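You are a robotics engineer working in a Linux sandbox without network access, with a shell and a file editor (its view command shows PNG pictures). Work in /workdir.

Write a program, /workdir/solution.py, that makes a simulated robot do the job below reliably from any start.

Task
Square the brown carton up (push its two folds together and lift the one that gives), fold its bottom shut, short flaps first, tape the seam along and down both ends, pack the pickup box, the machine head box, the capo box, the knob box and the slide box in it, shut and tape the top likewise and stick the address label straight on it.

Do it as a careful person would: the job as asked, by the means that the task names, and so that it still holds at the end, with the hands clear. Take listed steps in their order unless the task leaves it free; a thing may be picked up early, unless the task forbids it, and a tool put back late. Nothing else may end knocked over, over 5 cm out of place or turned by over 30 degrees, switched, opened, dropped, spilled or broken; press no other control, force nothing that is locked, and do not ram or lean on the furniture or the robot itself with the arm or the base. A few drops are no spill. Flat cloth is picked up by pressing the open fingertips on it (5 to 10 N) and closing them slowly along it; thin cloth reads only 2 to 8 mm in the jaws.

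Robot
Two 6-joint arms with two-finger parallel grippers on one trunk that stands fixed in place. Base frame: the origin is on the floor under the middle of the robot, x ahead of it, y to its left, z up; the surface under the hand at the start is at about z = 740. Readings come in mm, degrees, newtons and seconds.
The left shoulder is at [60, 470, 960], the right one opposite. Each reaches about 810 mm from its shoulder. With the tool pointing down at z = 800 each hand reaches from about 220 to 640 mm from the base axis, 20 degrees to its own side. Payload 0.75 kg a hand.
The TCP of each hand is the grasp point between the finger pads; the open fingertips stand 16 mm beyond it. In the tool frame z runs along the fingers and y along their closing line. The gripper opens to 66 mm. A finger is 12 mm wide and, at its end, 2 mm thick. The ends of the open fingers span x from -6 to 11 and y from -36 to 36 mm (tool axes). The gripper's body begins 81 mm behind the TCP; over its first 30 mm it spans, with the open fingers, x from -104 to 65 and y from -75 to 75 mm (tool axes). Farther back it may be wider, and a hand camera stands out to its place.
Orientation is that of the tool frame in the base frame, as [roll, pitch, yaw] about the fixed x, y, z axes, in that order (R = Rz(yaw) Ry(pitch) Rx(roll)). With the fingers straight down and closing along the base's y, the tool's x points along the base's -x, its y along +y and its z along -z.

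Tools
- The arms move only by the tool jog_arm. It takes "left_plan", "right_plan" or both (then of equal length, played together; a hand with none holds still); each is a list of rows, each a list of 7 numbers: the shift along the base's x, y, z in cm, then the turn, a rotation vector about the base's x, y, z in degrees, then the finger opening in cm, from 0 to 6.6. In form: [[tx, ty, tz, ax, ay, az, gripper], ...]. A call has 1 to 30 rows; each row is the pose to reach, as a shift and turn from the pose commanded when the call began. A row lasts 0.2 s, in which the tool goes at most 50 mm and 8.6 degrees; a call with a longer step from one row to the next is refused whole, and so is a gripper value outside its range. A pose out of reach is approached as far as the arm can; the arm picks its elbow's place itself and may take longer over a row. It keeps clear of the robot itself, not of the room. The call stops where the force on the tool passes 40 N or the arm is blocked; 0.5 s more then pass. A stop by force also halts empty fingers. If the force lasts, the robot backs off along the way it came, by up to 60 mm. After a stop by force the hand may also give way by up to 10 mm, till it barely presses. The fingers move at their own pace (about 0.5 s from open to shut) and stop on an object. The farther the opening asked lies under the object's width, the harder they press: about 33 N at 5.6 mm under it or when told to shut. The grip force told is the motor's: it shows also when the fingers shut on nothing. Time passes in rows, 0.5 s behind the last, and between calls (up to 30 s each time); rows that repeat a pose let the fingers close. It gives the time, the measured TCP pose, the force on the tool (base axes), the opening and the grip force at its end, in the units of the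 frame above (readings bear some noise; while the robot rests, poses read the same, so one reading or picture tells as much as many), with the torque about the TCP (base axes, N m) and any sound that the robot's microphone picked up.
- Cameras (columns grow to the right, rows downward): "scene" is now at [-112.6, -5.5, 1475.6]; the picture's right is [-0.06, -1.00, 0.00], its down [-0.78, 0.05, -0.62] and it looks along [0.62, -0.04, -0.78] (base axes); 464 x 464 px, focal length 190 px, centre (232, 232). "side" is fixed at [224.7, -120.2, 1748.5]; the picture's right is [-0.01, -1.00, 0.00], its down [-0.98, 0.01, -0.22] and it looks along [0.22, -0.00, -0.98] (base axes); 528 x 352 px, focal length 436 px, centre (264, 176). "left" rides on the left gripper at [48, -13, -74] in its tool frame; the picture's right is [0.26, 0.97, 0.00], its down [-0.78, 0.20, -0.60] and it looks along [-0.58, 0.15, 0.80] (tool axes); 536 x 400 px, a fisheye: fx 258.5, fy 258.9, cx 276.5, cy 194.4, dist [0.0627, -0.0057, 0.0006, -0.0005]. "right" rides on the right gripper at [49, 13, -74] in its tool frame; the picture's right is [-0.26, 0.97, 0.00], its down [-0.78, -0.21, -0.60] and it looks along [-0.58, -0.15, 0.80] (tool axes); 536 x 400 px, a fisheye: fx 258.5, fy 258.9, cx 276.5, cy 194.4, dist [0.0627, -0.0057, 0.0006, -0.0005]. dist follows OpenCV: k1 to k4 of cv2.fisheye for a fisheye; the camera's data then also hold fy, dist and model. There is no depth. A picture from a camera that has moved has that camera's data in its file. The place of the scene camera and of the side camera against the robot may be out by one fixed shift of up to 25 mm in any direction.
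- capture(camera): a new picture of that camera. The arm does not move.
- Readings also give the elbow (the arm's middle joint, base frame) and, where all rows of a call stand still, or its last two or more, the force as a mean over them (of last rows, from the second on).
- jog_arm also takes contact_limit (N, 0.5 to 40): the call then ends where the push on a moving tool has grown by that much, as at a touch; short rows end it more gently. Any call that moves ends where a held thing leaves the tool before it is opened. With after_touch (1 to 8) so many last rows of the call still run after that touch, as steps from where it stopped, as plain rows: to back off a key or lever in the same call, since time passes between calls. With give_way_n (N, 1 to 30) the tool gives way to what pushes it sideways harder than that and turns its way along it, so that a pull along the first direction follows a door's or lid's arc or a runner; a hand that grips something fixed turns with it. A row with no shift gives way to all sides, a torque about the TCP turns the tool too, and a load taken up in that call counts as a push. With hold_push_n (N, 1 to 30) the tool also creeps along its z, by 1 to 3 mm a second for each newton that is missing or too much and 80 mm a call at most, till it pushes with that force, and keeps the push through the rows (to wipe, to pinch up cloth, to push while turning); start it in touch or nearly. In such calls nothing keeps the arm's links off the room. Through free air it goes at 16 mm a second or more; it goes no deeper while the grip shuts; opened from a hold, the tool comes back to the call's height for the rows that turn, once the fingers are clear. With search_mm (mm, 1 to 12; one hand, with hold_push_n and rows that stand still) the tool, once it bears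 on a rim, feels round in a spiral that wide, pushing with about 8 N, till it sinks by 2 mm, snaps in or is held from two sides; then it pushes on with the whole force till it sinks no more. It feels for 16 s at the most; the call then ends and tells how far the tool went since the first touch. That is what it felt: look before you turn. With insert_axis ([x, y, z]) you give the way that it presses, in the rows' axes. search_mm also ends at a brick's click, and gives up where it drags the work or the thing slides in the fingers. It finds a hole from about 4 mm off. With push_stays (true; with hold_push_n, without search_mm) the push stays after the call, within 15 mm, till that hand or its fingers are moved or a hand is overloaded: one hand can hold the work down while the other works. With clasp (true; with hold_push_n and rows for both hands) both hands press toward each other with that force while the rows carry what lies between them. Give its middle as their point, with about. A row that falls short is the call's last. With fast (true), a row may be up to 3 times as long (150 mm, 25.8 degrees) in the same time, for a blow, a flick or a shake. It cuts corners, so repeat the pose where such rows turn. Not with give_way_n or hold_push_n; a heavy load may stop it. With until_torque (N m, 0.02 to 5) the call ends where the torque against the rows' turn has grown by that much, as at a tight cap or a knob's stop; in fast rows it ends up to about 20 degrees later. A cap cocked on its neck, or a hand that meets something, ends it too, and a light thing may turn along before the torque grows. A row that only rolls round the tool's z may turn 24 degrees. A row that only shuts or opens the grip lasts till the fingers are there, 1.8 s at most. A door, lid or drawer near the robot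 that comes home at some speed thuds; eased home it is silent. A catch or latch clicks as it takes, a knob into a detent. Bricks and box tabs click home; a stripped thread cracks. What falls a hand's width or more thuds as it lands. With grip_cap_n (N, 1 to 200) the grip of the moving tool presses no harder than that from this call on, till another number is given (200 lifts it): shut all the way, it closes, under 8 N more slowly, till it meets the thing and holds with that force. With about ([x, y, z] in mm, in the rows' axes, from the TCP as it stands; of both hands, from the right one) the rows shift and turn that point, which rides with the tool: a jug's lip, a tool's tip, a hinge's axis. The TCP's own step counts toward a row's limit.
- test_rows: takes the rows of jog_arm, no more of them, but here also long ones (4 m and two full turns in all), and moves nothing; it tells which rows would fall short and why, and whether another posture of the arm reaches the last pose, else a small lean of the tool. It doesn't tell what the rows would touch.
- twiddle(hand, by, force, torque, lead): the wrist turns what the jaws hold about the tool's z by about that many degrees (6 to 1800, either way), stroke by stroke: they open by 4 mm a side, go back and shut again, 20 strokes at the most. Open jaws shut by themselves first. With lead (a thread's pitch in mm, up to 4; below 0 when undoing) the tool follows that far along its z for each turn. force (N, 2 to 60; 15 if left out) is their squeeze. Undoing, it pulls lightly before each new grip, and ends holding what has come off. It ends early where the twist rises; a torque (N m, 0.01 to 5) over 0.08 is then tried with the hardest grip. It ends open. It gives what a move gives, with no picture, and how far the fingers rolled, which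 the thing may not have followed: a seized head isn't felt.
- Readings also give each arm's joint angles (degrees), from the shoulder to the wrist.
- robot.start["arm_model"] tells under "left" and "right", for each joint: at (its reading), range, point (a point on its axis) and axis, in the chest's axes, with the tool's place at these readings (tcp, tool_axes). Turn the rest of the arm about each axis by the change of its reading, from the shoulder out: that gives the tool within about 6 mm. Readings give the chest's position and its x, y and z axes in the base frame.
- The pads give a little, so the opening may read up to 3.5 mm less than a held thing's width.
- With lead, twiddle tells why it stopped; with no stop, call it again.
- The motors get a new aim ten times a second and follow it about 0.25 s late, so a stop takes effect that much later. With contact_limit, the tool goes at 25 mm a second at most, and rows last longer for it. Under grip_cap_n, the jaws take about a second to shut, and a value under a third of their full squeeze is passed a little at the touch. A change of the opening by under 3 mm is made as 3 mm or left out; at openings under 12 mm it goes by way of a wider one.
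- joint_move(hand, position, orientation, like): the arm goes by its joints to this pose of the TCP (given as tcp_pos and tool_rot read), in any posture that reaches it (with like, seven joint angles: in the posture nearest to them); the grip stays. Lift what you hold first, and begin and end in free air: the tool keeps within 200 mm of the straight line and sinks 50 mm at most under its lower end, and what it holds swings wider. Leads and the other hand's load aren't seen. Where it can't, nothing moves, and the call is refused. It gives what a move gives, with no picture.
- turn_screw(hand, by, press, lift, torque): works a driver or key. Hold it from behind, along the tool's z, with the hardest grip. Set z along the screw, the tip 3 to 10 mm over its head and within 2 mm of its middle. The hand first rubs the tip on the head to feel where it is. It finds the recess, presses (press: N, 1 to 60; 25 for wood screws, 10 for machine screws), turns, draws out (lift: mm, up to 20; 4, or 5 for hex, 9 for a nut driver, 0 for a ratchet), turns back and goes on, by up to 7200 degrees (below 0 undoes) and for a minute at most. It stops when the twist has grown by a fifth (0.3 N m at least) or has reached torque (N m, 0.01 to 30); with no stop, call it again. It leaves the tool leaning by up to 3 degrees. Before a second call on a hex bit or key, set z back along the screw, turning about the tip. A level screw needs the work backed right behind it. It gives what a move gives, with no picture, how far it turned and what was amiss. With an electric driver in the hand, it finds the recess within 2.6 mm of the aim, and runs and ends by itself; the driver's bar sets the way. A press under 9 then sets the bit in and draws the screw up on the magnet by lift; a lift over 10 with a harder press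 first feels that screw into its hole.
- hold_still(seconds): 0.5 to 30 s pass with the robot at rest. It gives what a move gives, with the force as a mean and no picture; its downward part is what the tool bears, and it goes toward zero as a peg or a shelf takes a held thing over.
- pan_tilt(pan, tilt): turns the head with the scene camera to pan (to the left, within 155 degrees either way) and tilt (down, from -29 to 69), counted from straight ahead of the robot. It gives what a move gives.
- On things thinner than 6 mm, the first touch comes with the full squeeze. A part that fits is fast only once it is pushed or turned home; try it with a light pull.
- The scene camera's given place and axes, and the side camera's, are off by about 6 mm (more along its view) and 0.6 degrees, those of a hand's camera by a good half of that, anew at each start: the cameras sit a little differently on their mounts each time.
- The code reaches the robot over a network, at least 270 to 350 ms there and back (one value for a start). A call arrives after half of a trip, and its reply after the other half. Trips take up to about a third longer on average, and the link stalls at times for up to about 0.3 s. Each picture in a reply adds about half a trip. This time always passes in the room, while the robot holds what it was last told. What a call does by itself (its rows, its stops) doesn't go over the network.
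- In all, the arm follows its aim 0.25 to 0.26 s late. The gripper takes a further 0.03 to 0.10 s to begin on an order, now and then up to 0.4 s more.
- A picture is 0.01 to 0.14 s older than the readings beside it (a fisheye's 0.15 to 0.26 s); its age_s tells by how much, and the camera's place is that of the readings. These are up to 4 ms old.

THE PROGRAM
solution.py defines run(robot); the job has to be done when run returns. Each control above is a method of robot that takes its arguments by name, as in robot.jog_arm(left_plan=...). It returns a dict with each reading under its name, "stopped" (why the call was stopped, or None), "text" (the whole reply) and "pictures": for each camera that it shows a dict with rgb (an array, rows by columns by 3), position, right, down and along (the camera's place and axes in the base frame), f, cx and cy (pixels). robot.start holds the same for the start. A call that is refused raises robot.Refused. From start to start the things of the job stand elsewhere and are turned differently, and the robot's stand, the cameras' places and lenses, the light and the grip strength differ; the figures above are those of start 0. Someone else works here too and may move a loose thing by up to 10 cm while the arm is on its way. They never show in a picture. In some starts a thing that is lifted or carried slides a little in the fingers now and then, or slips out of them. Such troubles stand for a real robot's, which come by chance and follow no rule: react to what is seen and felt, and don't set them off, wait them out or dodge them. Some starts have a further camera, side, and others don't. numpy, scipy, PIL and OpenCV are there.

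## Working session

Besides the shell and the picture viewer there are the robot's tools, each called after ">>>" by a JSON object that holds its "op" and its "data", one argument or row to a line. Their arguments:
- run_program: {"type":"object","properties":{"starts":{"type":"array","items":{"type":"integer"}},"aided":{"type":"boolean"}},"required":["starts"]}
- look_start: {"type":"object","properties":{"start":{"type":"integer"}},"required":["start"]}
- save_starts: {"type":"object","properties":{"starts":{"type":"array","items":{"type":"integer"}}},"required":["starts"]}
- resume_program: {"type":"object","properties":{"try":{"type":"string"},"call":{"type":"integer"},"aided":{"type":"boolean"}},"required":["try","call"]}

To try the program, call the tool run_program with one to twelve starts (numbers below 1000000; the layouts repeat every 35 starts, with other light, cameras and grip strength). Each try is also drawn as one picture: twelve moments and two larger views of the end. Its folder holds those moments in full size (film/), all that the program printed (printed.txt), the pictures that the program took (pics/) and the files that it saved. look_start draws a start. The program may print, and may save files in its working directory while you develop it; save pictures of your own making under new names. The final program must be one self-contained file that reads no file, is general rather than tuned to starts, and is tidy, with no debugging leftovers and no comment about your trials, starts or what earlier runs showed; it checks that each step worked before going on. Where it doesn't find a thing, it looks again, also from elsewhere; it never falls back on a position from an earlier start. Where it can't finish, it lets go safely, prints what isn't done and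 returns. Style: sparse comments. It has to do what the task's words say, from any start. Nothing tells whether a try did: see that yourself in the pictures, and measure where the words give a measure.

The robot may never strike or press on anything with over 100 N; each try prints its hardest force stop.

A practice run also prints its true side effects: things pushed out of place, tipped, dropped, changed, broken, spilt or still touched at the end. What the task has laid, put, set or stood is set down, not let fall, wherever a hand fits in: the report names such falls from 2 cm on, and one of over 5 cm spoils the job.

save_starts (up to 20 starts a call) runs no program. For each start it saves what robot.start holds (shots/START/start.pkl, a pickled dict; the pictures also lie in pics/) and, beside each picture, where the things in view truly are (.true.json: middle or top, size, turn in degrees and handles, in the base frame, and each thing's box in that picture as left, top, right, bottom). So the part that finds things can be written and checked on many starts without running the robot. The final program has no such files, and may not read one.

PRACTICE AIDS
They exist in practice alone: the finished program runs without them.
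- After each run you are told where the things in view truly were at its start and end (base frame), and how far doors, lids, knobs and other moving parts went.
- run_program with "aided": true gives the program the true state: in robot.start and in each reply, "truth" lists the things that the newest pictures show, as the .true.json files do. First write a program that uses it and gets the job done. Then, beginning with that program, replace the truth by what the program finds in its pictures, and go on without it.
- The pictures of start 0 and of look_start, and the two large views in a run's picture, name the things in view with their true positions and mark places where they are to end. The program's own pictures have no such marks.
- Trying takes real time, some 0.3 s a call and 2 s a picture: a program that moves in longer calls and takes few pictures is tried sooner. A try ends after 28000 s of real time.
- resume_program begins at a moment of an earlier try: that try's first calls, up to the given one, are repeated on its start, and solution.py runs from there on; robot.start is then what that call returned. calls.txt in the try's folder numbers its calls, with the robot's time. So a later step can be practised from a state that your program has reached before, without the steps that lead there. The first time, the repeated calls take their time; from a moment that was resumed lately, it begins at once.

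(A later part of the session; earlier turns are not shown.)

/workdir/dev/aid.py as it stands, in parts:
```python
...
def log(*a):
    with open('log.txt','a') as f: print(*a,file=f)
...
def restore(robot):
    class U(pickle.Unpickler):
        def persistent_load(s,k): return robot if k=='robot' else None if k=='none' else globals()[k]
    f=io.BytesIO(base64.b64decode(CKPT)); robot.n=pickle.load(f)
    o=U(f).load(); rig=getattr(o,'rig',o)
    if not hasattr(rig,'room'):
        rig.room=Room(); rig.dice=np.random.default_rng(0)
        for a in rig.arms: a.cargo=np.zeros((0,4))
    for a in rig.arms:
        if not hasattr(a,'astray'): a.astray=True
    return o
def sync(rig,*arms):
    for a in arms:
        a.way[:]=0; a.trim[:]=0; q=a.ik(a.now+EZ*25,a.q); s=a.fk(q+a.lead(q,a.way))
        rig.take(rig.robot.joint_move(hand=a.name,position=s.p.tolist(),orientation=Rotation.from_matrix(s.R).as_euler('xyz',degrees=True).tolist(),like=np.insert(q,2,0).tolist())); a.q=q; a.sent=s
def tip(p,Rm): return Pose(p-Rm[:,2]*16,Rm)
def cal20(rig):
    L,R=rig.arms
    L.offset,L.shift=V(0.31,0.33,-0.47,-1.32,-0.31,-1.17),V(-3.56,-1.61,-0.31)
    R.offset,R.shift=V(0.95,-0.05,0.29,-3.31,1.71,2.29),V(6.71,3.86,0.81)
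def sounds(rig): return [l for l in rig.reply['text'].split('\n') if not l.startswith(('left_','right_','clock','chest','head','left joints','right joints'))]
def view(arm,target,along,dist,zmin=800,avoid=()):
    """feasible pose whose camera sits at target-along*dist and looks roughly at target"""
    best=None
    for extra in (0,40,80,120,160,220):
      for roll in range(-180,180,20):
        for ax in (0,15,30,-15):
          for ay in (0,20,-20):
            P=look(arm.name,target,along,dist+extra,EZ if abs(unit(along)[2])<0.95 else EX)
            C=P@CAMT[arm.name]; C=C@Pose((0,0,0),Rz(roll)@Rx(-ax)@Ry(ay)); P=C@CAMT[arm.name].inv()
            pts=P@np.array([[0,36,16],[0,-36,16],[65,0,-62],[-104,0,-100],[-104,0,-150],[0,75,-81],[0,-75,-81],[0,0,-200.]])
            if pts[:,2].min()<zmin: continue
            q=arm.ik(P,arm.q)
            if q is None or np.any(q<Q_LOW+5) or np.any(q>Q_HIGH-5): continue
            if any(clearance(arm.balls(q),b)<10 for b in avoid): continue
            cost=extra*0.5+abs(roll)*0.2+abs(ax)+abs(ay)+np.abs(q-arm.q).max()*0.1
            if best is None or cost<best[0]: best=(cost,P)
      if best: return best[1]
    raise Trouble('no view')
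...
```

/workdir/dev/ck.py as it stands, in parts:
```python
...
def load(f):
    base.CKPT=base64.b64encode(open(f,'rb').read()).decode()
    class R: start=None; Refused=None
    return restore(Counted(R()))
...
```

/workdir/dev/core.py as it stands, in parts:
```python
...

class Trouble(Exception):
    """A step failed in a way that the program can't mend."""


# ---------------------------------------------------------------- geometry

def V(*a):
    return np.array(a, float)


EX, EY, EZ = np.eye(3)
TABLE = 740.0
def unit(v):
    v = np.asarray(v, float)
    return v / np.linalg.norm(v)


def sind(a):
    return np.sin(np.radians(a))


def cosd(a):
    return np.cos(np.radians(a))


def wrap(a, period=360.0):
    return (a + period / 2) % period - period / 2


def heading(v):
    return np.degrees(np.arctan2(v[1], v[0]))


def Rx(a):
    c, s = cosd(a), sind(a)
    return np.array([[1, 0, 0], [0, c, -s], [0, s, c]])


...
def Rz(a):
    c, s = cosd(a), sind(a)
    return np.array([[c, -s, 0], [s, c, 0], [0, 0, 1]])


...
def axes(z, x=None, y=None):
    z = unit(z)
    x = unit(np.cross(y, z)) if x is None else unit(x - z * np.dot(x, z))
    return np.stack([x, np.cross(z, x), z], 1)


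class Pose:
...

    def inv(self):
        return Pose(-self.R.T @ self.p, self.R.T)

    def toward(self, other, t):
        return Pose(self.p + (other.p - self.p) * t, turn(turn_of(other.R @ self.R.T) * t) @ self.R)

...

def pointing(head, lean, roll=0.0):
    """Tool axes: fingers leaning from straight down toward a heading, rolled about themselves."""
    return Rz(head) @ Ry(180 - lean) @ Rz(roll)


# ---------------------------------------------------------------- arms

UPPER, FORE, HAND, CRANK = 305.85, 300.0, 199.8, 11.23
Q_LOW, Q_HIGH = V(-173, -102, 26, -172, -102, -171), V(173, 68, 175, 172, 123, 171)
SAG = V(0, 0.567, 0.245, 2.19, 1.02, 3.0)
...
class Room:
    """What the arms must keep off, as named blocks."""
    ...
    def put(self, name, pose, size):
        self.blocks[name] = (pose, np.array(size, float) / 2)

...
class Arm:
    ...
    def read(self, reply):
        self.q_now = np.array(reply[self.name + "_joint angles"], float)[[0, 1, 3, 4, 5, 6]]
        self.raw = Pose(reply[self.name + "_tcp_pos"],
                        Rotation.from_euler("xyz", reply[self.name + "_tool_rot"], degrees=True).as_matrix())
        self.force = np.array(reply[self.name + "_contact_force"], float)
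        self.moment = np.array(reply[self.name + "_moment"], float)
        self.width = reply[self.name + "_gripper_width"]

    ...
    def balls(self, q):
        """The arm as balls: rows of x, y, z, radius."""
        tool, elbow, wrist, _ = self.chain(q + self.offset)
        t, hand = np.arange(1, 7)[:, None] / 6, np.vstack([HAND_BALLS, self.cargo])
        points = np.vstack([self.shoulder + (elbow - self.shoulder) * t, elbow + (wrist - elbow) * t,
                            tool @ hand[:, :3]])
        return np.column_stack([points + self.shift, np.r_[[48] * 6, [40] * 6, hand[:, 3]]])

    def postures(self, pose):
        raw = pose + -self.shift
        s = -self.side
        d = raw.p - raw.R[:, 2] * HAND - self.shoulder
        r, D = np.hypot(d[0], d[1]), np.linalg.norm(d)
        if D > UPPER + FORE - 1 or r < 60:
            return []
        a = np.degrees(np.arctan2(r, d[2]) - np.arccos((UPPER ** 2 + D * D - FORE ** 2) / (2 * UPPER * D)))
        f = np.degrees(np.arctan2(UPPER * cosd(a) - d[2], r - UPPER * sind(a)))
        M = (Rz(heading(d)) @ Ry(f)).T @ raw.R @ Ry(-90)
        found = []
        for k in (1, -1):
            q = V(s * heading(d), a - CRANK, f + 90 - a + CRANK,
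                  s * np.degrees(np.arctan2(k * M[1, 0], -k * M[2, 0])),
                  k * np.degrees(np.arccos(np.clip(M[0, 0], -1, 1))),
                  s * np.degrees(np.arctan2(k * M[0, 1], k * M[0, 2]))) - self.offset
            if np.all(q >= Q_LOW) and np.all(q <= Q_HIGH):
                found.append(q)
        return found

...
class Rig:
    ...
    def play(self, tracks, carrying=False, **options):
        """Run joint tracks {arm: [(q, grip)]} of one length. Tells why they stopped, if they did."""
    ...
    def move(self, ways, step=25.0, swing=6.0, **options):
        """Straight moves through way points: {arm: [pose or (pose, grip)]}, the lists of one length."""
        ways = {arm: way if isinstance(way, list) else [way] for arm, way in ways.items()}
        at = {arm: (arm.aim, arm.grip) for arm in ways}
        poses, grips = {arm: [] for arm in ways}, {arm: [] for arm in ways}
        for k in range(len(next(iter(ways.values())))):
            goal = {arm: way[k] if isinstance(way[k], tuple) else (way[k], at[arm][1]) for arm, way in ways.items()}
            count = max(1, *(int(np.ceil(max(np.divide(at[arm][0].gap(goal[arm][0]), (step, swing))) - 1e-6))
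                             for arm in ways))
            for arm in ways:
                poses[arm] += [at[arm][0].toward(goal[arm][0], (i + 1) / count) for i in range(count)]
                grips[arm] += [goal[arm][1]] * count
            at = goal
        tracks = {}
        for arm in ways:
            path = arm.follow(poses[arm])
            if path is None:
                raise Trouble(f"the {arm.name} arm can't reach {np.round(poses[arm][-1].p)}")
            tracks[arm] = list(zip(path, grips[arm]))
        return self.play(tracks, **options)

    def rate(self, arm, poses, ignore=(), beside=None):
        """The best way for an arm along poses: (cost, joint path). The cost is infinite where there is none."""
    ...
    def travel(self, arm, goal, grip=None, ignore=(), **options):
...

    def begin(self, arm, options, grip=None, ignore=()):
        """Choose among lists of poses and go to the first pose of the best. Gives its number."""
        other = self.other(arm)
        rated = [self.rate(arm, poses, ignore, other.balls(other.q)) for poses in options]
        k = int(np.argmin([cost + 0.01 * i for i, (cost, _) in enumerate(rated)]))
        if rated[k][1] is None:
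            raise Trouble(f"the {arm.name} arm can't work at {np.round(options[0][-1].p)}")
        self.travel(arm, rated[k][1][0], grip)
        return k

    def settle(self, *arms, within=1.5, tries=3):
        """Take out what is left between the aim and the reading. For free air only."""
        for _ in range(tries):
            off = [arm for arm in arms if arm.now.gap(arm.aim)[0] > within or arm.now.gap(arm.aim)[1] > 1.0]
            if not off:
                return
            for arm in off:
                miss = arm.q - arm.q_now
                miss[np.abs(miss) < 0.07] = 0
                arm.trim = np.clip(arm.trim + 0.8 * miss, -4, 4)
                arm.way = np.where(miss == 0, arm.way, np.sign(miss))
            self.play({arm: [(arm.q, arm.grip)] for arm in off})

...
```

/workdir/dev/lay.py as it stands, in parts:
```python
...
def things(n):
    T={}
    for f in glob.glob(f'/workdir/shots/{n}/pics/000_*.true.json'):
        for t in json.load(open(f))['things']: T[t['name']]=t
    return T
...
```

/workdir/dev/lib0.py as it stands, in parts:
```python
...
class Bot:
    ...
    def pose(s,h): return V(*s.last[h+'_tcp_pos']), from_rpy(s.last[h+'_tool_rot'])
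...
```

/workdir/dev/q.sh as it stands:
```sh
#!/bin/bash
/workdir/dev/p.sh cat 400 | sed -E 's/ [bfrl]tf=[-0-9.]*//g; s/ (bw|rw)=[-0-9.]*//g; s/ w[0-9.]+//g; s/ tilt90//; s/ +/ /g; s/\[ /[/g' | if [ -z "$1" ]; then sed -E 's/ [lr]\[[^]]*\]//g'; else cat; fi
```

```bash
cd /workdir/dev; cat e8.py; echo; cat ../runs/023*/printed.txt ../runs/023*/log.txt 2>/dev/null | sed -E 's/ [bfrl]tf=[-0-9.]*//g; s/ (bw|rw|bbf|fbf|lbf|rbf)=[-0-9.]*//g; s/ +/ /g' | cut -c1-200 | head -24; echo; cat ../runs/049*/log.txt | sed -E 's/ [bfrl]tf=[-0-9.]*//g; s/ (bw|rw|bbf|fbf|lbf|rbf)=[-0-9.]*//g; s/ [lr]\[[^]]*\]//g; s/ w[0-9.]+//g; s/ +/ /g' | cut -c1-200
```

```text
def run(robot):
    robot=Counted(robot,42)
    rig=Rig(robot); L,R=rig.arms
    sync(rig,L,R); show(rig,'start',L,R)
    def geo():
        c=truth(rig.reply)['brown carton']; yaw=c['yaw']; u=Rz(yaw)@EX; c0=V(*c['centre']); c0[2]=TABLE
        return yaw,u,c0-120*u,c0+120*u
    yaw,u,A,B=geo()
    RL=pointing(yaw,50,0); RR=pointing(yaw+180,50)
    rig.move({L:[(L.aim+EZ*40,0),tip(A-12*u+EZ*60,RL),tip(A-12*u+EZ*20,RL),tip(A-1*u+EZ*16,RL)]}); show(rig,'stop',L)
    def wall(th,out=0): return B+145*(cosd(th)*u+sind(th)*EZ)+out*u
    rig.move({R:[(tip(wall(33,70),RR),0),tip(wall(33,20),RR)]})
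    now=33
    for top in (50,70,90,100):
        rig.move({R:[tip(wall(th,8),RR) for th in np.linspace(now,top,5)]},step=8); show(rig,f'top{top}',L,R)
        for th in (top-10,top-20,top-30,top-45):
            if th>20: rig.move({R:tip(wall(th,15),RR)},step=5); show(rig,f'  back{th}')
        now=truth(rig.reply)['brown carton left wall']['now']-5
        rig.move({R:R.aim+u*20}); show(rig,'  off')
    snap(rig,'side')
    checkpoint('a',rig,robot)

Traceback (most recent call last):
 File "solution.py", line 474, in run
 rig.move({L:[top(th,-7 if th<110 else -2) for th in np.arange(now,mx+1,5)]},step=6); show(rig,f'top{mx}',L)
 ~~~~~~~~^^^^^^^^^^^^^^^^^^^^^^^^^^^^^^^^^^^^^^^^^^^^^^^^^^^^^^^^^^^^^^^^^^^^^^^^^^^
 File "solution.py", line 289, in move
 raise Trouble(f"the {arm.name} arm can't reach {np.round(poses[arm][-1].p)}")
<run_path>.Trouble: the left arm can't reach [334. 236. 836.]
CHECKPOINT a 102
press t216 l[425.7 -11.2 897.8] e[ 1.8 -3.3 3.1] F[ 0.9 -0.7 3. ] w65.8 | C[412, 27, 754] yaw-70 tilt6 lw=39.2 
right off t219 l[425.4 -10.3 893.9] e[ 1.5 -2.3 -0.8] F[-0.9 -1. 1.7] w66.0 | C[411, 30, 742] yaw-70 tilt0 lw=32.4 
top130 t228 l[362.5 163.9 881.6] e[0.7 1.4 1.1] F[ 3.6 -3.2 -0.9] w66.0 | C[411, 30, 742] yaw-70 tilt0 lw=32.4 
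 back115 t231 | C[411, 30, 742] yaw-70 tilt0 lw=32.4 
 back100 t233 | C[411, 30, 742] yaw-70 tilt0 lw=32.4 
 back85 t236 | C[411, 30, 742] yaw-70 tilt0 lw=32.4 
 back70 t238 | C[411, 30, 742] yaw-70 tilt0 lw=32.4 
 back55 t240 | C[411, 30, 742] yaw-70 tilt0 lw=32.4 
 back40 t243 | C[411, 30, 742] yaw-70 tilt0 lw=30.7 
 off t244 | C[411, 30, 742] yaw-70 tilt0 lw=30.5 
CHECKPOINT t130 116

STOP out of reach ["left hand out of reach, approached as far as the arm can: row 7 (row 7: the arm can't take that pose from this posture; short by 21.0 mm and 6.0 degrees)"]
TRAVEL MISS left out of reach [ 44.9 34.6 101.3 -107.1 0.9 0.1] [ 45. 33.8 101. -99.3 -18.5 -7.2]
CHECKPOINT a 5
STOP stopped in row 1 (right hand): the force on the tool passed its limit at 40 N (the readings are from after the stop); the commanded pose is now the measured one []
TRIAL 45 90 0 49 0 66
down t26 e[ 7.7 -10.5 28.8] F[-9.3 7.4 19.1] e[15. 0.1 29.9] F[-8.9 1.7 21.2] | C[449, -114, 742] yaw-72 tilt0 lw=2 
touch t28 e[ 2.7 -9.1 17.2] F[-3.8 2.9 6.9] e[18.1 -3.2 28.2] F[ 8. -4.2 8.5] | C[449, -114, 742] yaw-72 tilt0 lw=2 
s22 z-2 t30 e[ 3.1 -5.9 11.6] F[-3.5 3.5 3.1] e[17.1 -4.8 26.3] F[ 8.4 -3.5 7.1] | C[449, -114, 742] yaw-72 tilt0 lw=2 
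s22 z14 t32 e[ 3.2 -6.1 11.3] F[-2.7 1.9 2.3] e[ 9.4 -0.5 12.3] F[ 6.6 -1.1 -1.2] | C[449, -114, 742] yaw-72 tilt0 lw=2 
s22 z26 t34 e[ 3.4 -6.3 11.3] F[-1.9 3.7 2.2] e[ 7.1 -0.4 7.7] F[ 5. -0.5 -2.7] | C[449, -114, 742] yaw-72 tilt0 lw=2 
s34 z26 t35 e[ 3.5 -6.4 11.3] F[-2.9 1.9 1.7] e[ 9.1 -0.2 7.6] F[ 6.5 -0.8 -2.7] | C[449, -114, 742] yaw-72 tilt0 lw=2 
s44 z26 t36 e[ 3.6 -6.5 11.3] F[-1.6 2.7 2.1] e[ 9.1 -0.9 8.8] F[ 6.5 -0.6 -1.7] | C[449, -114, 742] yaw-72 tilt0 lw=2 
TRIAL 45 90 0 55 0 66
down t48 e[ 5.7 -7.3 22.1] F[ 0.3 0.6 16.9] e[ 5.7 -1.6 15. ] F[-8.5 1.8 13.4] | C[449, -114, 742] yaw-72 tilt0 lw=2 
touch t50 e[1.9 2.5 4.2] F[-6.6 9.5 9.1] e[ 6.7 -5.9 11.6] F[ 5.2 -1.2 1.2] | C[450, -116, 742] yaw-72 tilt0 lw=2 
s22 z-2 t53 e[3.6 4.7 3.1] F[-7.3 15.8 11.9] e[ 8.4 -17.1 6.9] F[ 10. -11.6 -2.3] | C[452, -120, 742] yaw-73 tilt0 lw=2 
s22 z14 t54 e[4.1 4.2 3.1] F[-6.4 11.9 9.8] e[ 6.6 -16.5 6.1] F[ 7.2 -9.4 -4.7] | C[452, -121, 745] yaw-74 tilt1 lw=2 
s22 z26 t56 e[4. 4.1 3.3] F[-5. 11.5 8.5] e[ 7.2 -16. 5.6] F[ 8.8 -8.5 -2. ] | C[452, -121, 748] yaw-74 tilt3 lw=2 
s34 z26 t57 e[4.2 3.9 3.2] F[-7.3 16.1 12.4] e[ 10.6 -27.4 6.8] F[ 9.7 -17.9 -2. ] | C[452, -121, 749] yaw-74 tilt3 lw=2 
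s44 z26 t59 e[4.3 3.9 3.2] F[-8.8 17.8 15.2] e[ 12.8 -36.6 7.1] F[ 9.5 -21.1 -0.6] | C[452, -120, 749] yaw-74 tilt3 lw=2 
TRIAL 55 90 0 42 0 66
down t71 e[ 4.9 -1.2 14.7] F[-10.7 12.5 23.9] e[5.8 0.8 7.3] F[-4. -2.2 5.8] | C[431, -100, 742] yaw-77 tilt0 lw=2 
STOP stopped in row 3 (left hand): the force on the tool passed its limit at 40 N (the readings are from after the stop); the commanded pose is now the measured one []
touch t73 e[ 0.4 -0.2 0.4] F[ 1.2 -1.3 4.1] e[0.3 0.2 0.3] F[-0.9 1.4 1.9] | C[431, -100, 742] yaw-77 tilt0 lw=2 
s22 z-2 t76 e[ 6.9 2. 14.1] F[-4. 8.8 11.6] e[ 5.7 -14. 5.6] F[ 5.5 -11.1 12.6] | C[431, -100, 742] yaw-77 tilt0 lw=2 
s22 z14 t78 e[ 6.8 1.7 14.1] F[-4.2 7.4 12.2] e[-4.1 -5. -9.7] F[ 3.7 -1.2 -2.8] | C[425, -91, 742] yaw-75 tilt0 lw=2 
s22 z26 t79 e[ 6.7 1.3 14. ] F[-3.4 7.1 11.3] e[ -3.2 -4.4 -10.3] F[ 3.8 0.3 -2.8] | C[425, -91, 742] yaw-75 tilt0 lw=2 
s34 z26 t80 e[ 6.8 1.1 14. ] F[-3.5 8.2 12.3] e[-1.1 -5.5 -9.3] F[ 5.2 -0.7 -3. ] | C[424, -89, 742] yaw-74 tilt0 lw=2 
s44 z26 t82 e[ 7. 1. 14.] F[-4.5 8.5 13.6] e[-1.1 -6. -9.7] F[ 4.8 -1.9 -1.2] | C[420, -84, 743] yaw-74 tilt0 lw=2 
TRIAL 35 90 0 49 0 66
down t94 e[ 0.1 -1.5 4.2] F[-4. 5.1 6.6] e[ 1.3 -0.3 7.3] F[-8.7 -2.3 13.3] | C[442, -125, 742] yaw-76 tilt0 lw=2 
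touch t96 e[3.5 4.4 4.3] F[-6. 10.9 10.3] e[ 5.2 -8.4 8. ] F[ 4.7 -8. 3.2] | C[442, -126, 742] yaw-76 tilt0 lw=2 
s22 z-2 t98 e[4.1 6. 3.2] F[-8.5 13.5 10. ] e[ 6.3 -15.9 5.9] F[ 7.3 -10.2 -0.4] | C[447, -129, 742] yaw-74 tilt0 lw=2 
s22 z14 t100 e[4.4 5.9 3.3] F[-6.4 14.3 9.7] e[ 3.4 -16. 2.1] F[ 6.8 -10.8 -3.1] | C[447, -129, 742] yaw-74 tilt0 lw=6.3 
s22 z26 t101 e[4.5 5.7 3.3] F[-6.5 12.7 8.7] e[ 2.8 -15.4 1.8] F[ 5.1 -8.5 -2.6] | C[448, -129, 744] yaw-74 tilt1 lw=7.8 
s34 z26 t102 e[4.6 5.6 3.2] F[-6.5 14.9 9.8] e[ 6.7 -25. 3. ] F[ 8.1 -16.1 -0.7] | C[448, -129, 742] yaw-74 tilt0 lw=11 
CHECKPOINT open 69
th30 t106 e[5.2 1.6 4.5] F[ 2.9 -1.5 1. ] e[ 3.6 -10.4 0. ] F[ 6. -6.1 -0.2] | C[447, -126, 745] yaw-74 tilt1 lw=25.7 
th45 t108 e[5. 2.2 4.3] F[ 3. -0.9 -0.7] e[ 6.9 -8.6 -0.2] F[ 6.6 -3.6 -1.7] | C[448, -125, 742] yaw-73 tilt1 lw=43.5 
th60 t110 e[4.9 2.5 4.3] F[ 1.8 -1.5 -1.3] e[ 9.1 -9.6 1.3] F[ 5.7 -4.4 0.5] | C[449, -125, 743] yaw-73 tilt1 lw=58.8 
th75 t112 e[4.6 2.9 4.3] F[ 1.9 -0.7 -1.6] e[10.2 -8.3 3.4] F[ 5.1 -3.2 2.6] | C[450, -125, 743] yaw-72 tilt2 lw=75 
th90 t114 e[4.9 3.8 4.2] F[-1.3 3. -0.2] e[ 15.1 -18.6 1.8] F[ 6.6 -7.9 3.5] | C[460, -137, 743] yaw-71 tilt1 lw=92.6 
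CHECKPOINT up 76
```

```bash
cd /workdir/runs; for d in 020* 021* 022*; do echo "## $d"; sed -n '/^def run/,$p' $d/solution.py | head -40 | cut -c1-220; done | head -70; cat 022*/printed.txt 022*/log.txt 2>/dev/null | sed -E 's/ [bfrl]tf=[-0-9.]*//g; s/ (bw|rw|bbf|fbf|lbf|rbf)=[-0-9.]*//g; s/ +/ /g' | cut -c1-200 | head -14
```

```text
## 020_start20
def run(robot):
    robot=Counted(robot); rig=restore(robot); L,R=rig.arms
    hold=held(rig)
    rig.move({L:L.aim+EZ*60}); goto(rig,{L:Pose(V(350,400,1000),pointing(-20,20))})
    rig.move({R:R.aim+EZ*60})
    for name,P,d,phi,ln in (('end',c-u*40+v*35-EZ*3,-v,-10,120),('flap',c+u*260-v*112,-u,-25,140),('back',c+u*100,-u,-25,-100)):
        at=lambda s,h: gun_at(P+d*s+EZ*h,-EZ,d,phi)@hold
        q=start_for(R,[at(0,80),at(0,-20),at(ln,-20),at(ln,60)]); log(name,q)
        rig.swing({R:q})
        rig.move({R:[at(0,10)]}); rig.move({R:at(0,-18)},step=4); rig.take(robot.hold_still(seconds=2)); gstate(rig,'press')
        rig.move({R:at(ln,-18)},step=5); gstate(rig,'drawn'); log(sounds(rig))
        rig.move({R:at(ln,50)},step=5); gstate(rig,'up'); log(cstate(rig.reply)); snap(rig,'side','scene')
## 021_start20
def run(robot):
    robot=Counted(robot); rig=restore(robot); L,R=rig.arms; cal20(rig)
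    rig.move({R:R.aim+Rz(-70)@EX*50},step=5); show(rig,'rest')
    yaw,u,v,A,B,th0=geo(rig)
    def corner(th,deep,lean=None):
        C=B+163*(cosd(th)*u+sind(th)*EZ); lean=min(55,90-th*0.5) if lean is None else lean
        Rm=pointing(yaw+180,lean,90); return tip(C+Rm[:,2]*deep,Rm)
    rig.move({R:[R.aim+EZ*60,(corner(th0,-30),45),corner(th0,15)]}); show(rig,'cradle',L,R)
    for th in (50,60,70,80,90): rig.move({R:corner(th,24)+(-EZ*(th-50)*0.2)},step=6); show(rig,f'th{th}',R)
    rig.move({L:L.aim+(-u*30+EZ*60)}); goto(rig,{L:Pose(V(350,350,1000),pointing(-20,20))}); show(rig,'left off',R)
    snap(rig,'side')
    checkpoint('b',rig,robot)
    now=90
    for top in (120,140,160):
        yaw,u,v,A,B,th0=geo(rig)
        deep=lambda th: 22/np.tan(np.radians(th/2))+10
        rig.move({R:[corner(th,deep(th)) for th in np.arange(now,top+1,10)]},step=6); show(rig,f'top{top}',R)
        rig.move({R:[corner(th,deep(th)-12) for th in np.arange(top,top-71,-10)]},step=8); show(rig,f'  back',R)
        rig.move({R:corner(top-70,-30)}); show(rig,f'  off')
        rig.take(robot.hold_still(seconds=10)); show(rig,f'  wait')
        now=round(geo(rig)[5]/10)*10
        checkpoint(f't{top}',rig,robot)
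## 022_start20
def run(robot):
    robot=Counted(robot); rig=restore(robot); L,R=rig.arms
    def corner(th,deep,lean=None):
        C=B+163*(cosd(th)*u+sind(th)*EZ); lean=min(55,90-th*0.5) if lean is None else lean
        Rm=pointing(yaw+180,lean,90); return tip(C+Rm[:,2]*deep,Rm)
    now=90
    for top in (120,140,160):
        yaw,u,v,A,B,th0=geo(rig)
        deep=lambda th: 22/np.tan(np.radians(th/2))+8
        rig.move({R:[corner(th,deep(th))-0 if 0 else corner(th,deep(th))+(-EZ*6) for th in np.arange(now,top+1,10)]},step=6); show(rig,f'top{top}',R)
        rig.move({R:[corner(th,deep(th)-10) for th in np.arange(top,top-61,-10)]},step=8); show(rig,f'  back',R)
        rig.move({R:corner(top-65,-30)}); show(rig,f'  off')
        rig.take(robot.hold_still(seconds=10)); show(rig,f'  wait')
        now=round(geo(rig)[5]/10)*10
        checkpoint(f't{top}',rig,robot)
Traceback (most recent call last):
 File "solution.py", line 459, in run
 rig.move({R:[corner(th,deep(th))-0 if 0 else corner(th,deep(th))+(-EZ*6) for th in np.arange(now,top+1,10)]},step=6); show(rig,f'top{top}',R)
 ~~~~~~~~^^^^^^^^^^^^^^^^^^^^^^^^^^^^^^^^^^^^^^^^^^^^^^^^^^^^^^^^^^^^^^^^^^^^^^^^^^^^^^^^^^^^^^^^^^^^^^^^^^^^^^^^^^^^
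 File "solution.py", line 284, in move
 raise Trouble(f"the {arm.name} arm can't reach {np.round(poses[arm][-1].p)}")
<run_path>.Trouble: the right arm can't reach [326. 218. 797.]
STOP stopped in row 8 (right hand): the held thing left the tool; the commanded pose is now the measured one []
top120 t167 r[ 479.5 -148. 900.8] e[-0.1 -0.1 -0.2] F[-0.2 -0.5 0.9] w44.7 | C[450, -76, 742] yaw-70 tilt0 lw=106.4 
 back t174 r[ 515.9 -250.4 884.6] e[ 2.6 0.5 11.7] F[-6.4 0.5 0.8] w44.1 | C[429, -21, 742] yaw-70 tilt0 
```

```bash
cd /workdir/dev; mkdir -p old; mv e[0-9]*.py an*.py g[0-9].py old/ 2>/dev/null; python3 - <<'E'
import re
s=open('core.py').read()
s=s.replace('''class Trouble(Exception):
    """A step failed in a way that the program can't mend."""
''','''class Trouble(Exception):
    """A step failed in a way that the program can't mend."""


class Mishap(Trouble):
    """A move ended early; the step may be tried again."""
''')
s=s.replace('''def pointing(head, lean, roll=0.0):''','''def place(x, y, z, yaw):
    return Pose((x, y, z), Rz(yaw))


def pointing(head, lean, roll=0.0):''')
s=s.replace('''

# ---------------------------------------------------------------- arms
''','''

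def tip(point, R):
    """The tool pose that has the middle of the fingertips at a point."""
    return Pose(point - R[:, 2] * 16, R)


def finger(point, R, side, opening=66.0):
    """The tool pose that has one fingertip, the one toward a side, at a point."""
    return tip(point - R[:, 1] * np.sign(R[:, 1] @ side) * (opening / 2 + 1), R)


def resting(point, R, opening):
    """The tool pose that has the fingertips' lowest edge level with a point and their foremost edge over it."""
    corners = np.array([[x, y * (opening / 2 + 2), 16] for x in (-6, 6) for y in (-1, 1)]) @ R.T
    ahead, low = unit(R[:, 2] * V(1, 1, 0)), corners[:, 2].min()
    return Pose(point - EZ * low - ahead * (corners[corners[:, 2] < low + 12] @ ahead).max(), R)


# ---------------------------------------------------------------- arms
''')
s=s.replace('''    def inv(self):''','''    def __sub__(self, shift):
        return Pose(self.p - shift, self.R)

    @property
    def yaw(self):
        return heading(self.R[:, 0])

    def inv(self):''')
s=s.replace("raw = pose + -self.shift","raw = pose - self.shift")
s=s.replace('''        return self.play(tracks, **options)

    def rate''','''        stop = self.play(tracks, **options)
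        if stop:
            raise Mishap(stop)

    def rate''')
s=s.replace('''raise Trouble(f"the {arm.name} arm can't reach {np.round(poses[arm][-1].p)}")''','''raise Mishap(f"the {arm.name} arm can't reach {np.round(poses[arm][-1].p)}")''')
a=s.index('    def begin('); b=s.index('    def settle(')
s=s[:a]+'''    def choose(self, arm, plans, ignore=(), beside=None):
        """The best of some plans, each a list of legs of poses: (cost, plan, first posture)."""
        best = (np.inf, None, None)
        for k, plan in enumerate(plans):
            cost, path = self.rate(arm, sum(plan, []), ignore, beside)
            if cost + 0.1 * k < best[0]:
                best = (cost + 0.1 * k, plan, path[0])
            if best[0] < 2.5 + 0.1 * k:
                break
        return best

    def begin(self, arm, plans, grip=None, ignore=(), beside=None, **options):
        """Go to the start of the best of some plans, and give that plan."""
        other = self.other(arm)
        cost, plan, first = self.choose(arm, plans, ignore, other.balls(other.q) if beside is None else beside)
        log('begin', arm.name, round(cost, 1), plan and [i for i, p in enumerate(plans) if p is plan], len(plans), first)
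        if plan is None:
            raise Mishap(f"the {arm.name} arm can't work at {np.round(plans[0][-1][-1].p)}")
        self.travel(arm, first, grip, **options)
        return plan

'''+s[b:]
open('core.py','w').write(s)
s=open('aid.py').read()
s=s.replace("def tip(p,Rm): return Pose(p-Rm[:,2]*16,Rm)\n","")
a=s.index('def sync('); b=s.index('def cal20')
s=s[:a]+s[b:]
a=s.index("def sounds("); b=s.index('def view(')
s=s[:a]+s[b:]
s=s.replace("    if not hasattr(rig,'room'):\n        rig.room=Room(); rig.dice=np.random.default_rng(0)\n        for a in rig.arms: a.cargo=np.zeros((0,4))\n    for a in rig.arms:\n        if not hasattr(a,'astray'): a.astray=True\n","")
open('aid.py','w').write(s)
E
python3 - <<'E'
import sys; sys.path.insert(0,'/workdir/dev')
from lay import things
import numpy as np
for n in (0,1,2,3,5,20,24,26): 
    T=things(n)
    for k in ('carton leaflet','bass neck','machine head'):
        if k in T: print(n,k,T[k]['centre'],T[k]['size'],T[k]['yaw'],T[k].get('tilt'),T[k].get('foot_top_z'))
print([n for n in range(35) if 'brown carton inside' not in things(n)])
E
```

```text
26 bass neck [568.0, 518.0, 752.0] [707.0, 78.0, 25.0] -90.0 0 [740.0, 765.0]
26 machine head [298.0, 643.0, 765.0] [28.0, 69.0, 51.0] 0.0 0 [740.0, 791.0]
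[]
```

```bash
cd /workdir/dev; cat > things.py <<'E'


# ---------------------------------------------------------------- the things

LONG, WIDE, HIGH, FLAP, CARD = 122.0, 82.0, 101.0, 82.0, 3.3
BOXES = {"pickup box": V(88, 52, 38), "machine head box": V(96, 52, 32), "capo box": V(78, 42, 26),
         "knob box": V(56, 40, 28), "slide box": V(72, 32, 32)}
LABEL, FEEDER = V(114, 76, 0), V(118, 120, 75)
ROLLER = V(141, -50, 0)
INWARD = (EX, -EX, EY, -EY)


class Carton:
    """Lying, its frame is on the table under the lowest wall and its open end is toward -y.
    Standing, its frame is in the middle of the upper rim. The flaps are those of the open end."""

    def __init__(self, frame, standing=False, skew=90.0, flaps=(0, 0, 0, 0), floored=False):
        self.frame, self.standing, self.skew, self.floored = frame, standing, skew, floored
        self.flaps = np.array(flaps, float)

    @property
    def rim(self):
        if self.standing:
            return self.frame
        return self.frame @ Pose((WIDE * cosd(self.skew), -HIGH / 2, CARD / 2 + WIDE * sind(self.skew)), Rx(90))

    def faces(self):
        """Walls and flaps as rectangles, in the base frame."""
        across = WIDE * V(cosd(self.skew), sind(self.skew), 0)
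        corner = lambda i, j: EX * LONG * i + across * j
        hinges = [(corner(-1, 1), corner(-1, -1)), (corner(1, -1), corner(1, 1)),
                  (corner(-1, -1), corner(1, -1)), (corner(1, 1), corner(-1, 1))]
        faces = []
        for k, (a, b) in enumerate(hinges):
            inward, drop = np.cross(EZ, unit(b - a)), EZ * (4 if k < 2 else 0)
            faces.append([a - drop, b - drop, b + drop - EZ * HIGH, a + drop - EZ * HIGH])
            for base, up, angle in ((-drop, EZ, self.flaps[k]), (drop - EZ * HIGH, -EZ, 90 * self.floored)):
                out = FLAP * (up * cosd(angle) + inward * sind(angle))
                faces.append([a + base, b + base, b + base + out, a + base + out])
        return self.rim @ np.array(faces)

    def block(self):
        points = self.frame.inv() @ self.faces().reshape(-1, 3)
        low, high = points.min(0), points.max(0)
        return self.frame @ Pose((low + high) / 2), high - low + 4


def on_flap(k, angle, radius, along=0.0, off=5.0):
    """A point over the outer face of a flap, in the rim's frame."""
    inward = INWARD[k]
    hinge = -inward * LONG - EZ * 4 + EY * along if k < 2 else -inward * WIDE + EX * along
    return hinge + radius * (EZ * cosd(angle) + inward * sind(angle)) + off * (EZ * sind(angle) - inward * cosd(angle))


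def gun_at(x, z, tilt):
    """The tape gun with its roller at a place over the seam, in the rim's frame."""
    R = np.stack([-EZ, EX, -EY], 1) @ Rz(-tilt)
    return Pose(V(x, 0, z) - R @ ROLLER, R)
E
cat > plans.py <<'E'


# ---------------------------------------------------------------- plans: ways to do a move, each a list of legs

def inside(frame, plans):
    return [[[frame @ pose for pose in leg] for leg in plan] for plan in plans]


def stop_plans(flat):
    """Shut fingers stand on the table against the carton's left fold."""
    def plan(head, roll):
        at = lambda s, z, lean: resting(V(s - LONG, 0, z), pointing(head, lean, roll), 0)
        return [[at(-16, 70, 32), at(-16, 14, 32)], [at(-16, -5, 32), at(10, -5, 32)], [at(6, -5, 41)], [at(-25, 15, 38)]]
    return inside(flat, [plan(head, roll) for head in (0, -12, 12, -24, 24) for roll in (90, -90)])


def prise_plans(flat, squeeze):
    """Open fingers push the right fold in and lift it."""
    def plan(lean):
        at = lambda x, z: resting(V(x, 0, z), pointing(180, lean), 66)
        end = LONG + 2 * WIDE
        arc = lambda skew, more: at(LONG + 2 * WIDE * cosd(skew) - more, 2 * WIDE * sind(skew) - 6)
        return [[at(end + 16, 70), at(end + 16, 14)], [at(end + 16, -4), at(end - 18, -3)],
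                [at(end - squeeze + 8, 12), at(end - squeeze, 26), arc(18, squeeze), arc(30, squeeze - 12), arc(42, 20)],
                [arc(skew, 14) for skew in (56, 70, 85)], [arc(60, 0), arc(40, -10), arc(30, -40)]]
    return inside(flat, [plan(lean) for lean in (49, 45, 53)])


def cradle_plans(tube, skew):
    """Open fingers take the upper right edge, bring it upright and bear down on it."""
    def plan(head, roll):
        def at(angle, deep, down=0.0):
            R = pointing(180 + head, min(55, 90 - angle / 2), roll)
            return tip(V(LONG + 163 * cosd(angle), 0, CARD + 163 * sind(angle) - down) + R[:, 2] * deep, R)
        arc = [at(angle, 24, max(0, angle - 50) * 0.2) for angle in np.linspace(min(skew + 8, 88), 90, 5)]
        firm = arc[-1] + V(6, 0, -9)
        return [[at(skew, -30) + EZ * 50, at(skew, -25)], [at(skew, 15), *arc, firm],
                [firm + V(6, 0, 12), firm + V(18, 0, 24), firm + V(60, 0, 55)]]
    return inside(tube, [plan(head, roll) for head in (0, 8, -8) for roll in (90, -90)])


def crease_plans(tube):
    """Shut fingers fold the left short flap in, which then keeps the tube square."""
    def plan(head, lean, roll):
        R = pointing(head, lean, roll)
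        at = lambda a: tip(V(-LONG + 55 * sind(a) - 7 * cosd(a), 4 - HIGH / 2 - 55 * cosd(a) - 7 * sind(a), 80), R)
        return [[at(-25) + V(-35, 0, 70), at(-25) - EX * 15], [at(a) for a in (-15, 10, 35, 60, 80, 100, 118)],
                [at(80), at(40), at(5), at(-25) + V(-35, 0, 70)]]
    return inside(tube, [plan(head, lean, roll) for head in (55, 45, 65) for lean in (68, 60, 76)
                         for roll in (0, 90, -90, 180)])


def upend_plans(carton, goal):
    """Pinch the upper long flap of the lying carton and stand the carton on its other end."""
    middle = Pose((0, 0, -HIGH / 2))
    start, end = carton.rim @ middle, goal @ middle
    height = TABLE + (128 if carton.floored else 175)
    level = lambda pose, z: Pose(V(*pose.p[:2], z), pose.R)
    carry = [start + EZ * 25] + [level(start.toward(end, t), height) for t in (0.25, 0.5, 0.75)] + [end + EZ * 24, end + EZ * 10]

    def plan(slant, side):
        hold = Pose((WIDE * cosd(carton.skew), WIDE * sind(carton.skew), HIGH / 2 + 50),
                    axes(V(-sind(slant), 0, -cosd(slant)), y=EY * side))
        back = Pose((0, 0, -70))
        return [[start @ hold @ back], [start @ hold], [pose @ hold for pose in carry], [end @ hold],
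                [end @ hold + EZ * 75]]
    return [plan(slant, side) for slant in (0, 18, -18, 32, -32, 44) for side in (1, -1)]


def short_flap_plans(rim):
    """The upper of two open fingers folds the left short flap."""
    def plan(lean, roll):
        at = lambda a: finger(on_flap(0, a, 66 * cosd(lean) - 1, 20, 3), pointing(0, lean, roll), EZ)
        return [[at(-20) + EZ * 70, at(-20)], [at(a) for a in (0, 20, 40, 60, 75, 90)], [at(60), at(20) + V(-30, 0, 25)]]
    return inside(rim, [plan(lean, roll) for lean in (42, 38, 34) for roll in (90, -90)])


def wedge_plans(rim):
    """Open fingers fold the right short flap, then hold both down from the gap between them."""
    def plan(head, y):
        R = pointing(head, 0)
        at = lambda a: tip(on_flap(1, a, 66, y, 3) - EX * 34, R)
        return [[at(-24) + EZ * 45, at(-24)], [at(a) for a in (0, 20, 40, 60, 75, 90)],
                [tip(V(x, y, z), R) for x, z in ((12, -11), (-14, -13), (-3, -27))], [tip(V(10, y + 10, 95), R)]]
    return inside(rim, [plan(head, 44) for head in (90, -90)])


def near_flap_plans(rim, angle):
    """One of two open fingers folds the near long flap and bears down on it."""
    def plan(head, lean):
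        at = lambda a, r, roll: finger(on_flap(2, a, r, -80), Rx(roll) @ pointing(head, lean), EY)
        fold = [at(*key) for key in ((0, 64, 0), (20, 64, 5), (40, 64, 10), (60, 62, 15), (75, 60, 20), (90, 60, 24))]
        return [[at(angle - 28, 64, 0) + V(-45, 0, 25), at(angle - 28, 64, 0)], fold + [fold[-1] - EZ * 19],
                [fold[-1] + V(0, -15, 75)]]
    return inside(rim, [plan(head, lean) for lean in (45, 38, 52) for head in (0, -10, 10)])


def far_flap_plans(rim, angle):
    """Shut fingers draw the far long flap down."""
    def plan(head, lean):
        R = pointing(head, lean, head - 90)
        at = lambda a: tip(on_flap(3, a, 62, -60, 6), R)
        return [[tip(V(-30, 110 - angle, 100), R), at(angle - 30)], [at(a) for a in (0, 20, 40, 60, 75, 90)] + [at(90) - EZ * 10],
                [at(70), at(35) + EZ * 20, tip(V(20, 70, 110), R)]]
    return inside(rim, [plan(head, lean) for head, lean in ((130, 25), (125, 30), (120, 35), (145, 25), (160, 30))])


def span_plans(rim):
    """Open fingers press both long flaps down across the seam."""
    def plan(head, lean, roll):
        at = lambda z: tip(V(-75, 0, z), pointing(head, lean, roll))
        return [[at(100), at(72)], [at(30), at(-20)], [at(45)]]
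    return inside(rim, [plan(head, lean, roll) for roll in (0, 180) for lean in (45, 38, 52) for head in (0, -10, 10)])


def steady_plans(rim):
    """Shut fingers bear on the carton's top beside the gun's way."""
    def plan(x, head, lean, roll):
        at = lambda z: tip(V(x, 60, z), pointing(head, lean, roll))
        return [[at(45)], [at(-18)], [at(60)]]
    return inside(rim, [plan(x, head, lean, roll) for x in (-60, -30) for head in (-50, -35, -65)
                        for lean in (55, 45) for roll in (90, -90, 0)])


TAPE_WAY = [[(165, 45, 12), (165, -48, 12)],
            [(138, -48, 12), (114, -48, 12), (114, 0, 12), (118, 14, 12), (118, 24, 12), (106, 24, 12), (102, 7, 12), (15, 6, 12)],
            [(-40, 6, 0), (-100, 6, -20), (-124, 6, -30), (-146, 5, -30), (-146, -10, -30), (-116, -12, -30), (-116, -50, -30)],
            [(-150, -50, -30), (-180, 0, -20), (-190, 70, 0)]]


def tape_plans(rim, hold):
    return inside(rim, [[[gun_at(*key) @ hold for key in leg] for leg in TAPE_WAY]])


def clasp_plans(arm, start, end):
    """One hand's part in a quarter turn between two hands that press on the end walls."""
    def frame(t, z):
        return Pose(V(*(start.p + (end.p - start.p) * t)[:2], z), Rz(start.yaw + wrap(end.yaw - start.yaw) * t) @ Rx(-90 * t))
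    height = TABLE + 166
    carry = [frame(0, start.p[2] + 18), frame(0.1, height - 8)] + [frame(t, height) for t in (0.3, 0.5, 0.7)]
    carry += [frame(0.9, height - 25), frame(1, end.p[2] + 15)]

    def plan(slant, bias, roll):
        up = Rx(bias + 45) @ EZ
        R = axes(EX * arm.side * cosd(slant) - up * sind(slant), x=-up) @ Rz(roll)
        hand = lambda off: tip(-EX * arm.side * (LONG + 2 + off + 3 * sind(slant)), R)
        first, last = frame(0, start.p[2]), frame(1, end.p[2])
        return [[first @ hand(30) + EZ * 40, first @ hand(18)], [first @ hand(-14)], [pose @ hand(-14) for pose in carry],
                [last @ hand(-14)], [last @ hand(20), last @ hand(45) + EZ * 40]]
    return [plan(slant, bias, roll) for bias in (0, 15, -15, 28, -28) for slant in (46, 52) for roll in (90, -90)]


def spread_plans(arm, rim):
    """Each hand bends one long flap outward from within."""
    k = 2 if arm.side > 0 else 3

    def plan(head, lean, roll):
        R = pointing(90 - 90 * arm.side + head, lean, roll)
        at = lambda a: tip(on_flap(k, a, 64, 12 * arm.side, -7), R)
        return [[at(25) + EZ * 50, at(25)], [at(a) for a in (5, -15, -35, -52, -66)], [at(-30), at(5) + EZ * 50]]
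    return inside(rim, [plan(head, lean, roll) for lean in (40, 30, 50) for head in (0, 15, -15) for roll in (90, -90, 0)])
E
cat > feas.py <<'E'
import pickle,sys,time
exec(open('core.py').read()+open('aid.py').read()+open('things.py').read()+open('plans.py').read())
log=lambda *a:None
class Rb: start=pickle.load(open('/workdir/shots/20/start.pkl','rb'))
rig=Rig(Rb); L,R=rig.arms
rig.room.put('back',Pose((800,-100,850)),(260,1400,220))
def cost(arm,plans):
    best=np.inf
    for k,p in enumerate(plans):
        c,path=rig.rate(arm,sum(p,[]))
        if path: best=min(best,c-np.abs(path[0]-arm.q).max()/60)
        if best<1: break
    return '  -' if best>99 else f'{best:3.0f}'
hold=Pose(V(-52,-18.4,0),pointing(0,51,180))
def tape(F):
    R.cargo=np.zeros((0,4)); return cost(R,tape_plans(F,hold))
def table(name,f,xs,ys,yaws):
    print(name,' rows y',ys,' cols x',xs,'for yaw',yaws)
    for y in ys: print(f'{y:5d}',' | '.join(''.join(f(x,y,w) for x in xs) for w in yaws))
E
cat > f2.py <<'E'
exec(open('feas.py').read())
xs=(370,410,450); ys=(-60,-110,-160,-210); yw=(-100,-85,-70,-55)
G=lambda x,y,w: place(x,y,TABLE,w)
table('stop',lambda *a:cost(L,stop_plans(G(*a))),xs,ys,yw)
table('prise',lambda *a:cost(R,prise_plans(G(*a),44)),xs,ys,yw)
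table('cradle',lambda *a:cost(R,cradle_plans(G(*a),45)),xs,ys,yw)
table('crease',lambda *a:cost(L,crease_plans(G(*a))),xs,ys,yw)
table('upend',lambda *a:cost(R,upend_plans(Carton(G(*a),skew=86),place(380,-180,922,-47))),xs,ys,yw)
table('upend2',lambda *a:cost(R,upend_plans(Carton(G(*a),skew=88,floored=True),place(380,-180,843,-47))),xs,ys,yw)
E
time python3 f2.py
```

```text
stop  rows y (-60, -110, -160, -210)  cols x (370, 410, 450) for yaw (-100, -85, -70, -55)
  -60   -  -  - |   -  -  - |   -  -  - |   -  -  -
 -110   -  -  - |   -  -  - |   -  -  - |   -  -  -
 -160   -  -  - |   -  -  - |   -  -  - |   -  -  -
 -210   -  -  - |   -  -  - |   -  -  - |   -  -  -
prise  rows y (-60, -110, -160, -210)  cols x (370, 410, 450) for yaw (-100, -85, -70, -55)
  -60   -  -  - |   -  -  - |   -  -  - |   -  -  -
 -110   -  -  - |   -  -  - |   -  -  - |   -  -  -
 -160   -  -  - |   -  -  - |   -  -  - |   -  -  -
 -210   -  -  - |   -  -  - |   -  -  - |   -  -  -
cradle  rows y (-60, -110, -160, -210)  cols x (370, 410, 450) for yaw (-100, -85, -70, -55)
  -60   0  0  0 |   0  0  0 |   0  0  1 |   1 18  -
 -110   0  0  0 |   0  0  0 |   0  0  2 |   0 16  -
 -160   0  0  0 |   0  0  0 |   0  0  0 |   0 17  -
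 -210   0  0  0 |   0  0  0 |   0  0  0 |   3 22  -
crease  rows y (-60, -110, -160, -210)  cols x (370, 410, 450) for yaw (-100, -85, -70, -55)
  -60   2  0  0 |   -  3  0 |   -  -  2 |   -  -  -
 -110   2  0  0 |   -  3  0 |   -  -  2 |   -  -  -
 -160   2  0  0 |   -  3  0 |   -  -  2 |   -  -  -
 -210   4  0  2 |   -  3  2 |   -  -  - |   -  -  -
upend  rows y (-60, -110, -160, -210)  cols x (370, 410, 450) for yaw (-100, -85, -70, -55)
  -60   -  - 19 |   -  - 11 |   - 15  8 |   5  4  6
 -110   -  - 10 |   -  - 12 |  24  8  7 |   4  3  6
 -160   -  -  6 |   -  - 12 |  26  8  6 |   3  2  2
 -210   -  -  2 |   -  - 12 |  24  7  4 |   3  2  1
upend2  rows y (-60, -110, -160, -210)  cols x (370, 410, 450) for yaw (-100, -85, -70, -55)
  -60   -  - 20 |   -  - 14 |  28 14  7 |   4  4  3
 -110   -  - 11 |   - 33 13 |  24  7  6 |   4  3  3
 -160   - 33  6 |   -  - 13 |  27  8  5 |   3  3  2
 -210   - 28  2 |   -  - 11 |  26  7  4 |   3  2  2
real	0m18.503s
user	0m17.812s
sys	0m0.162s
```

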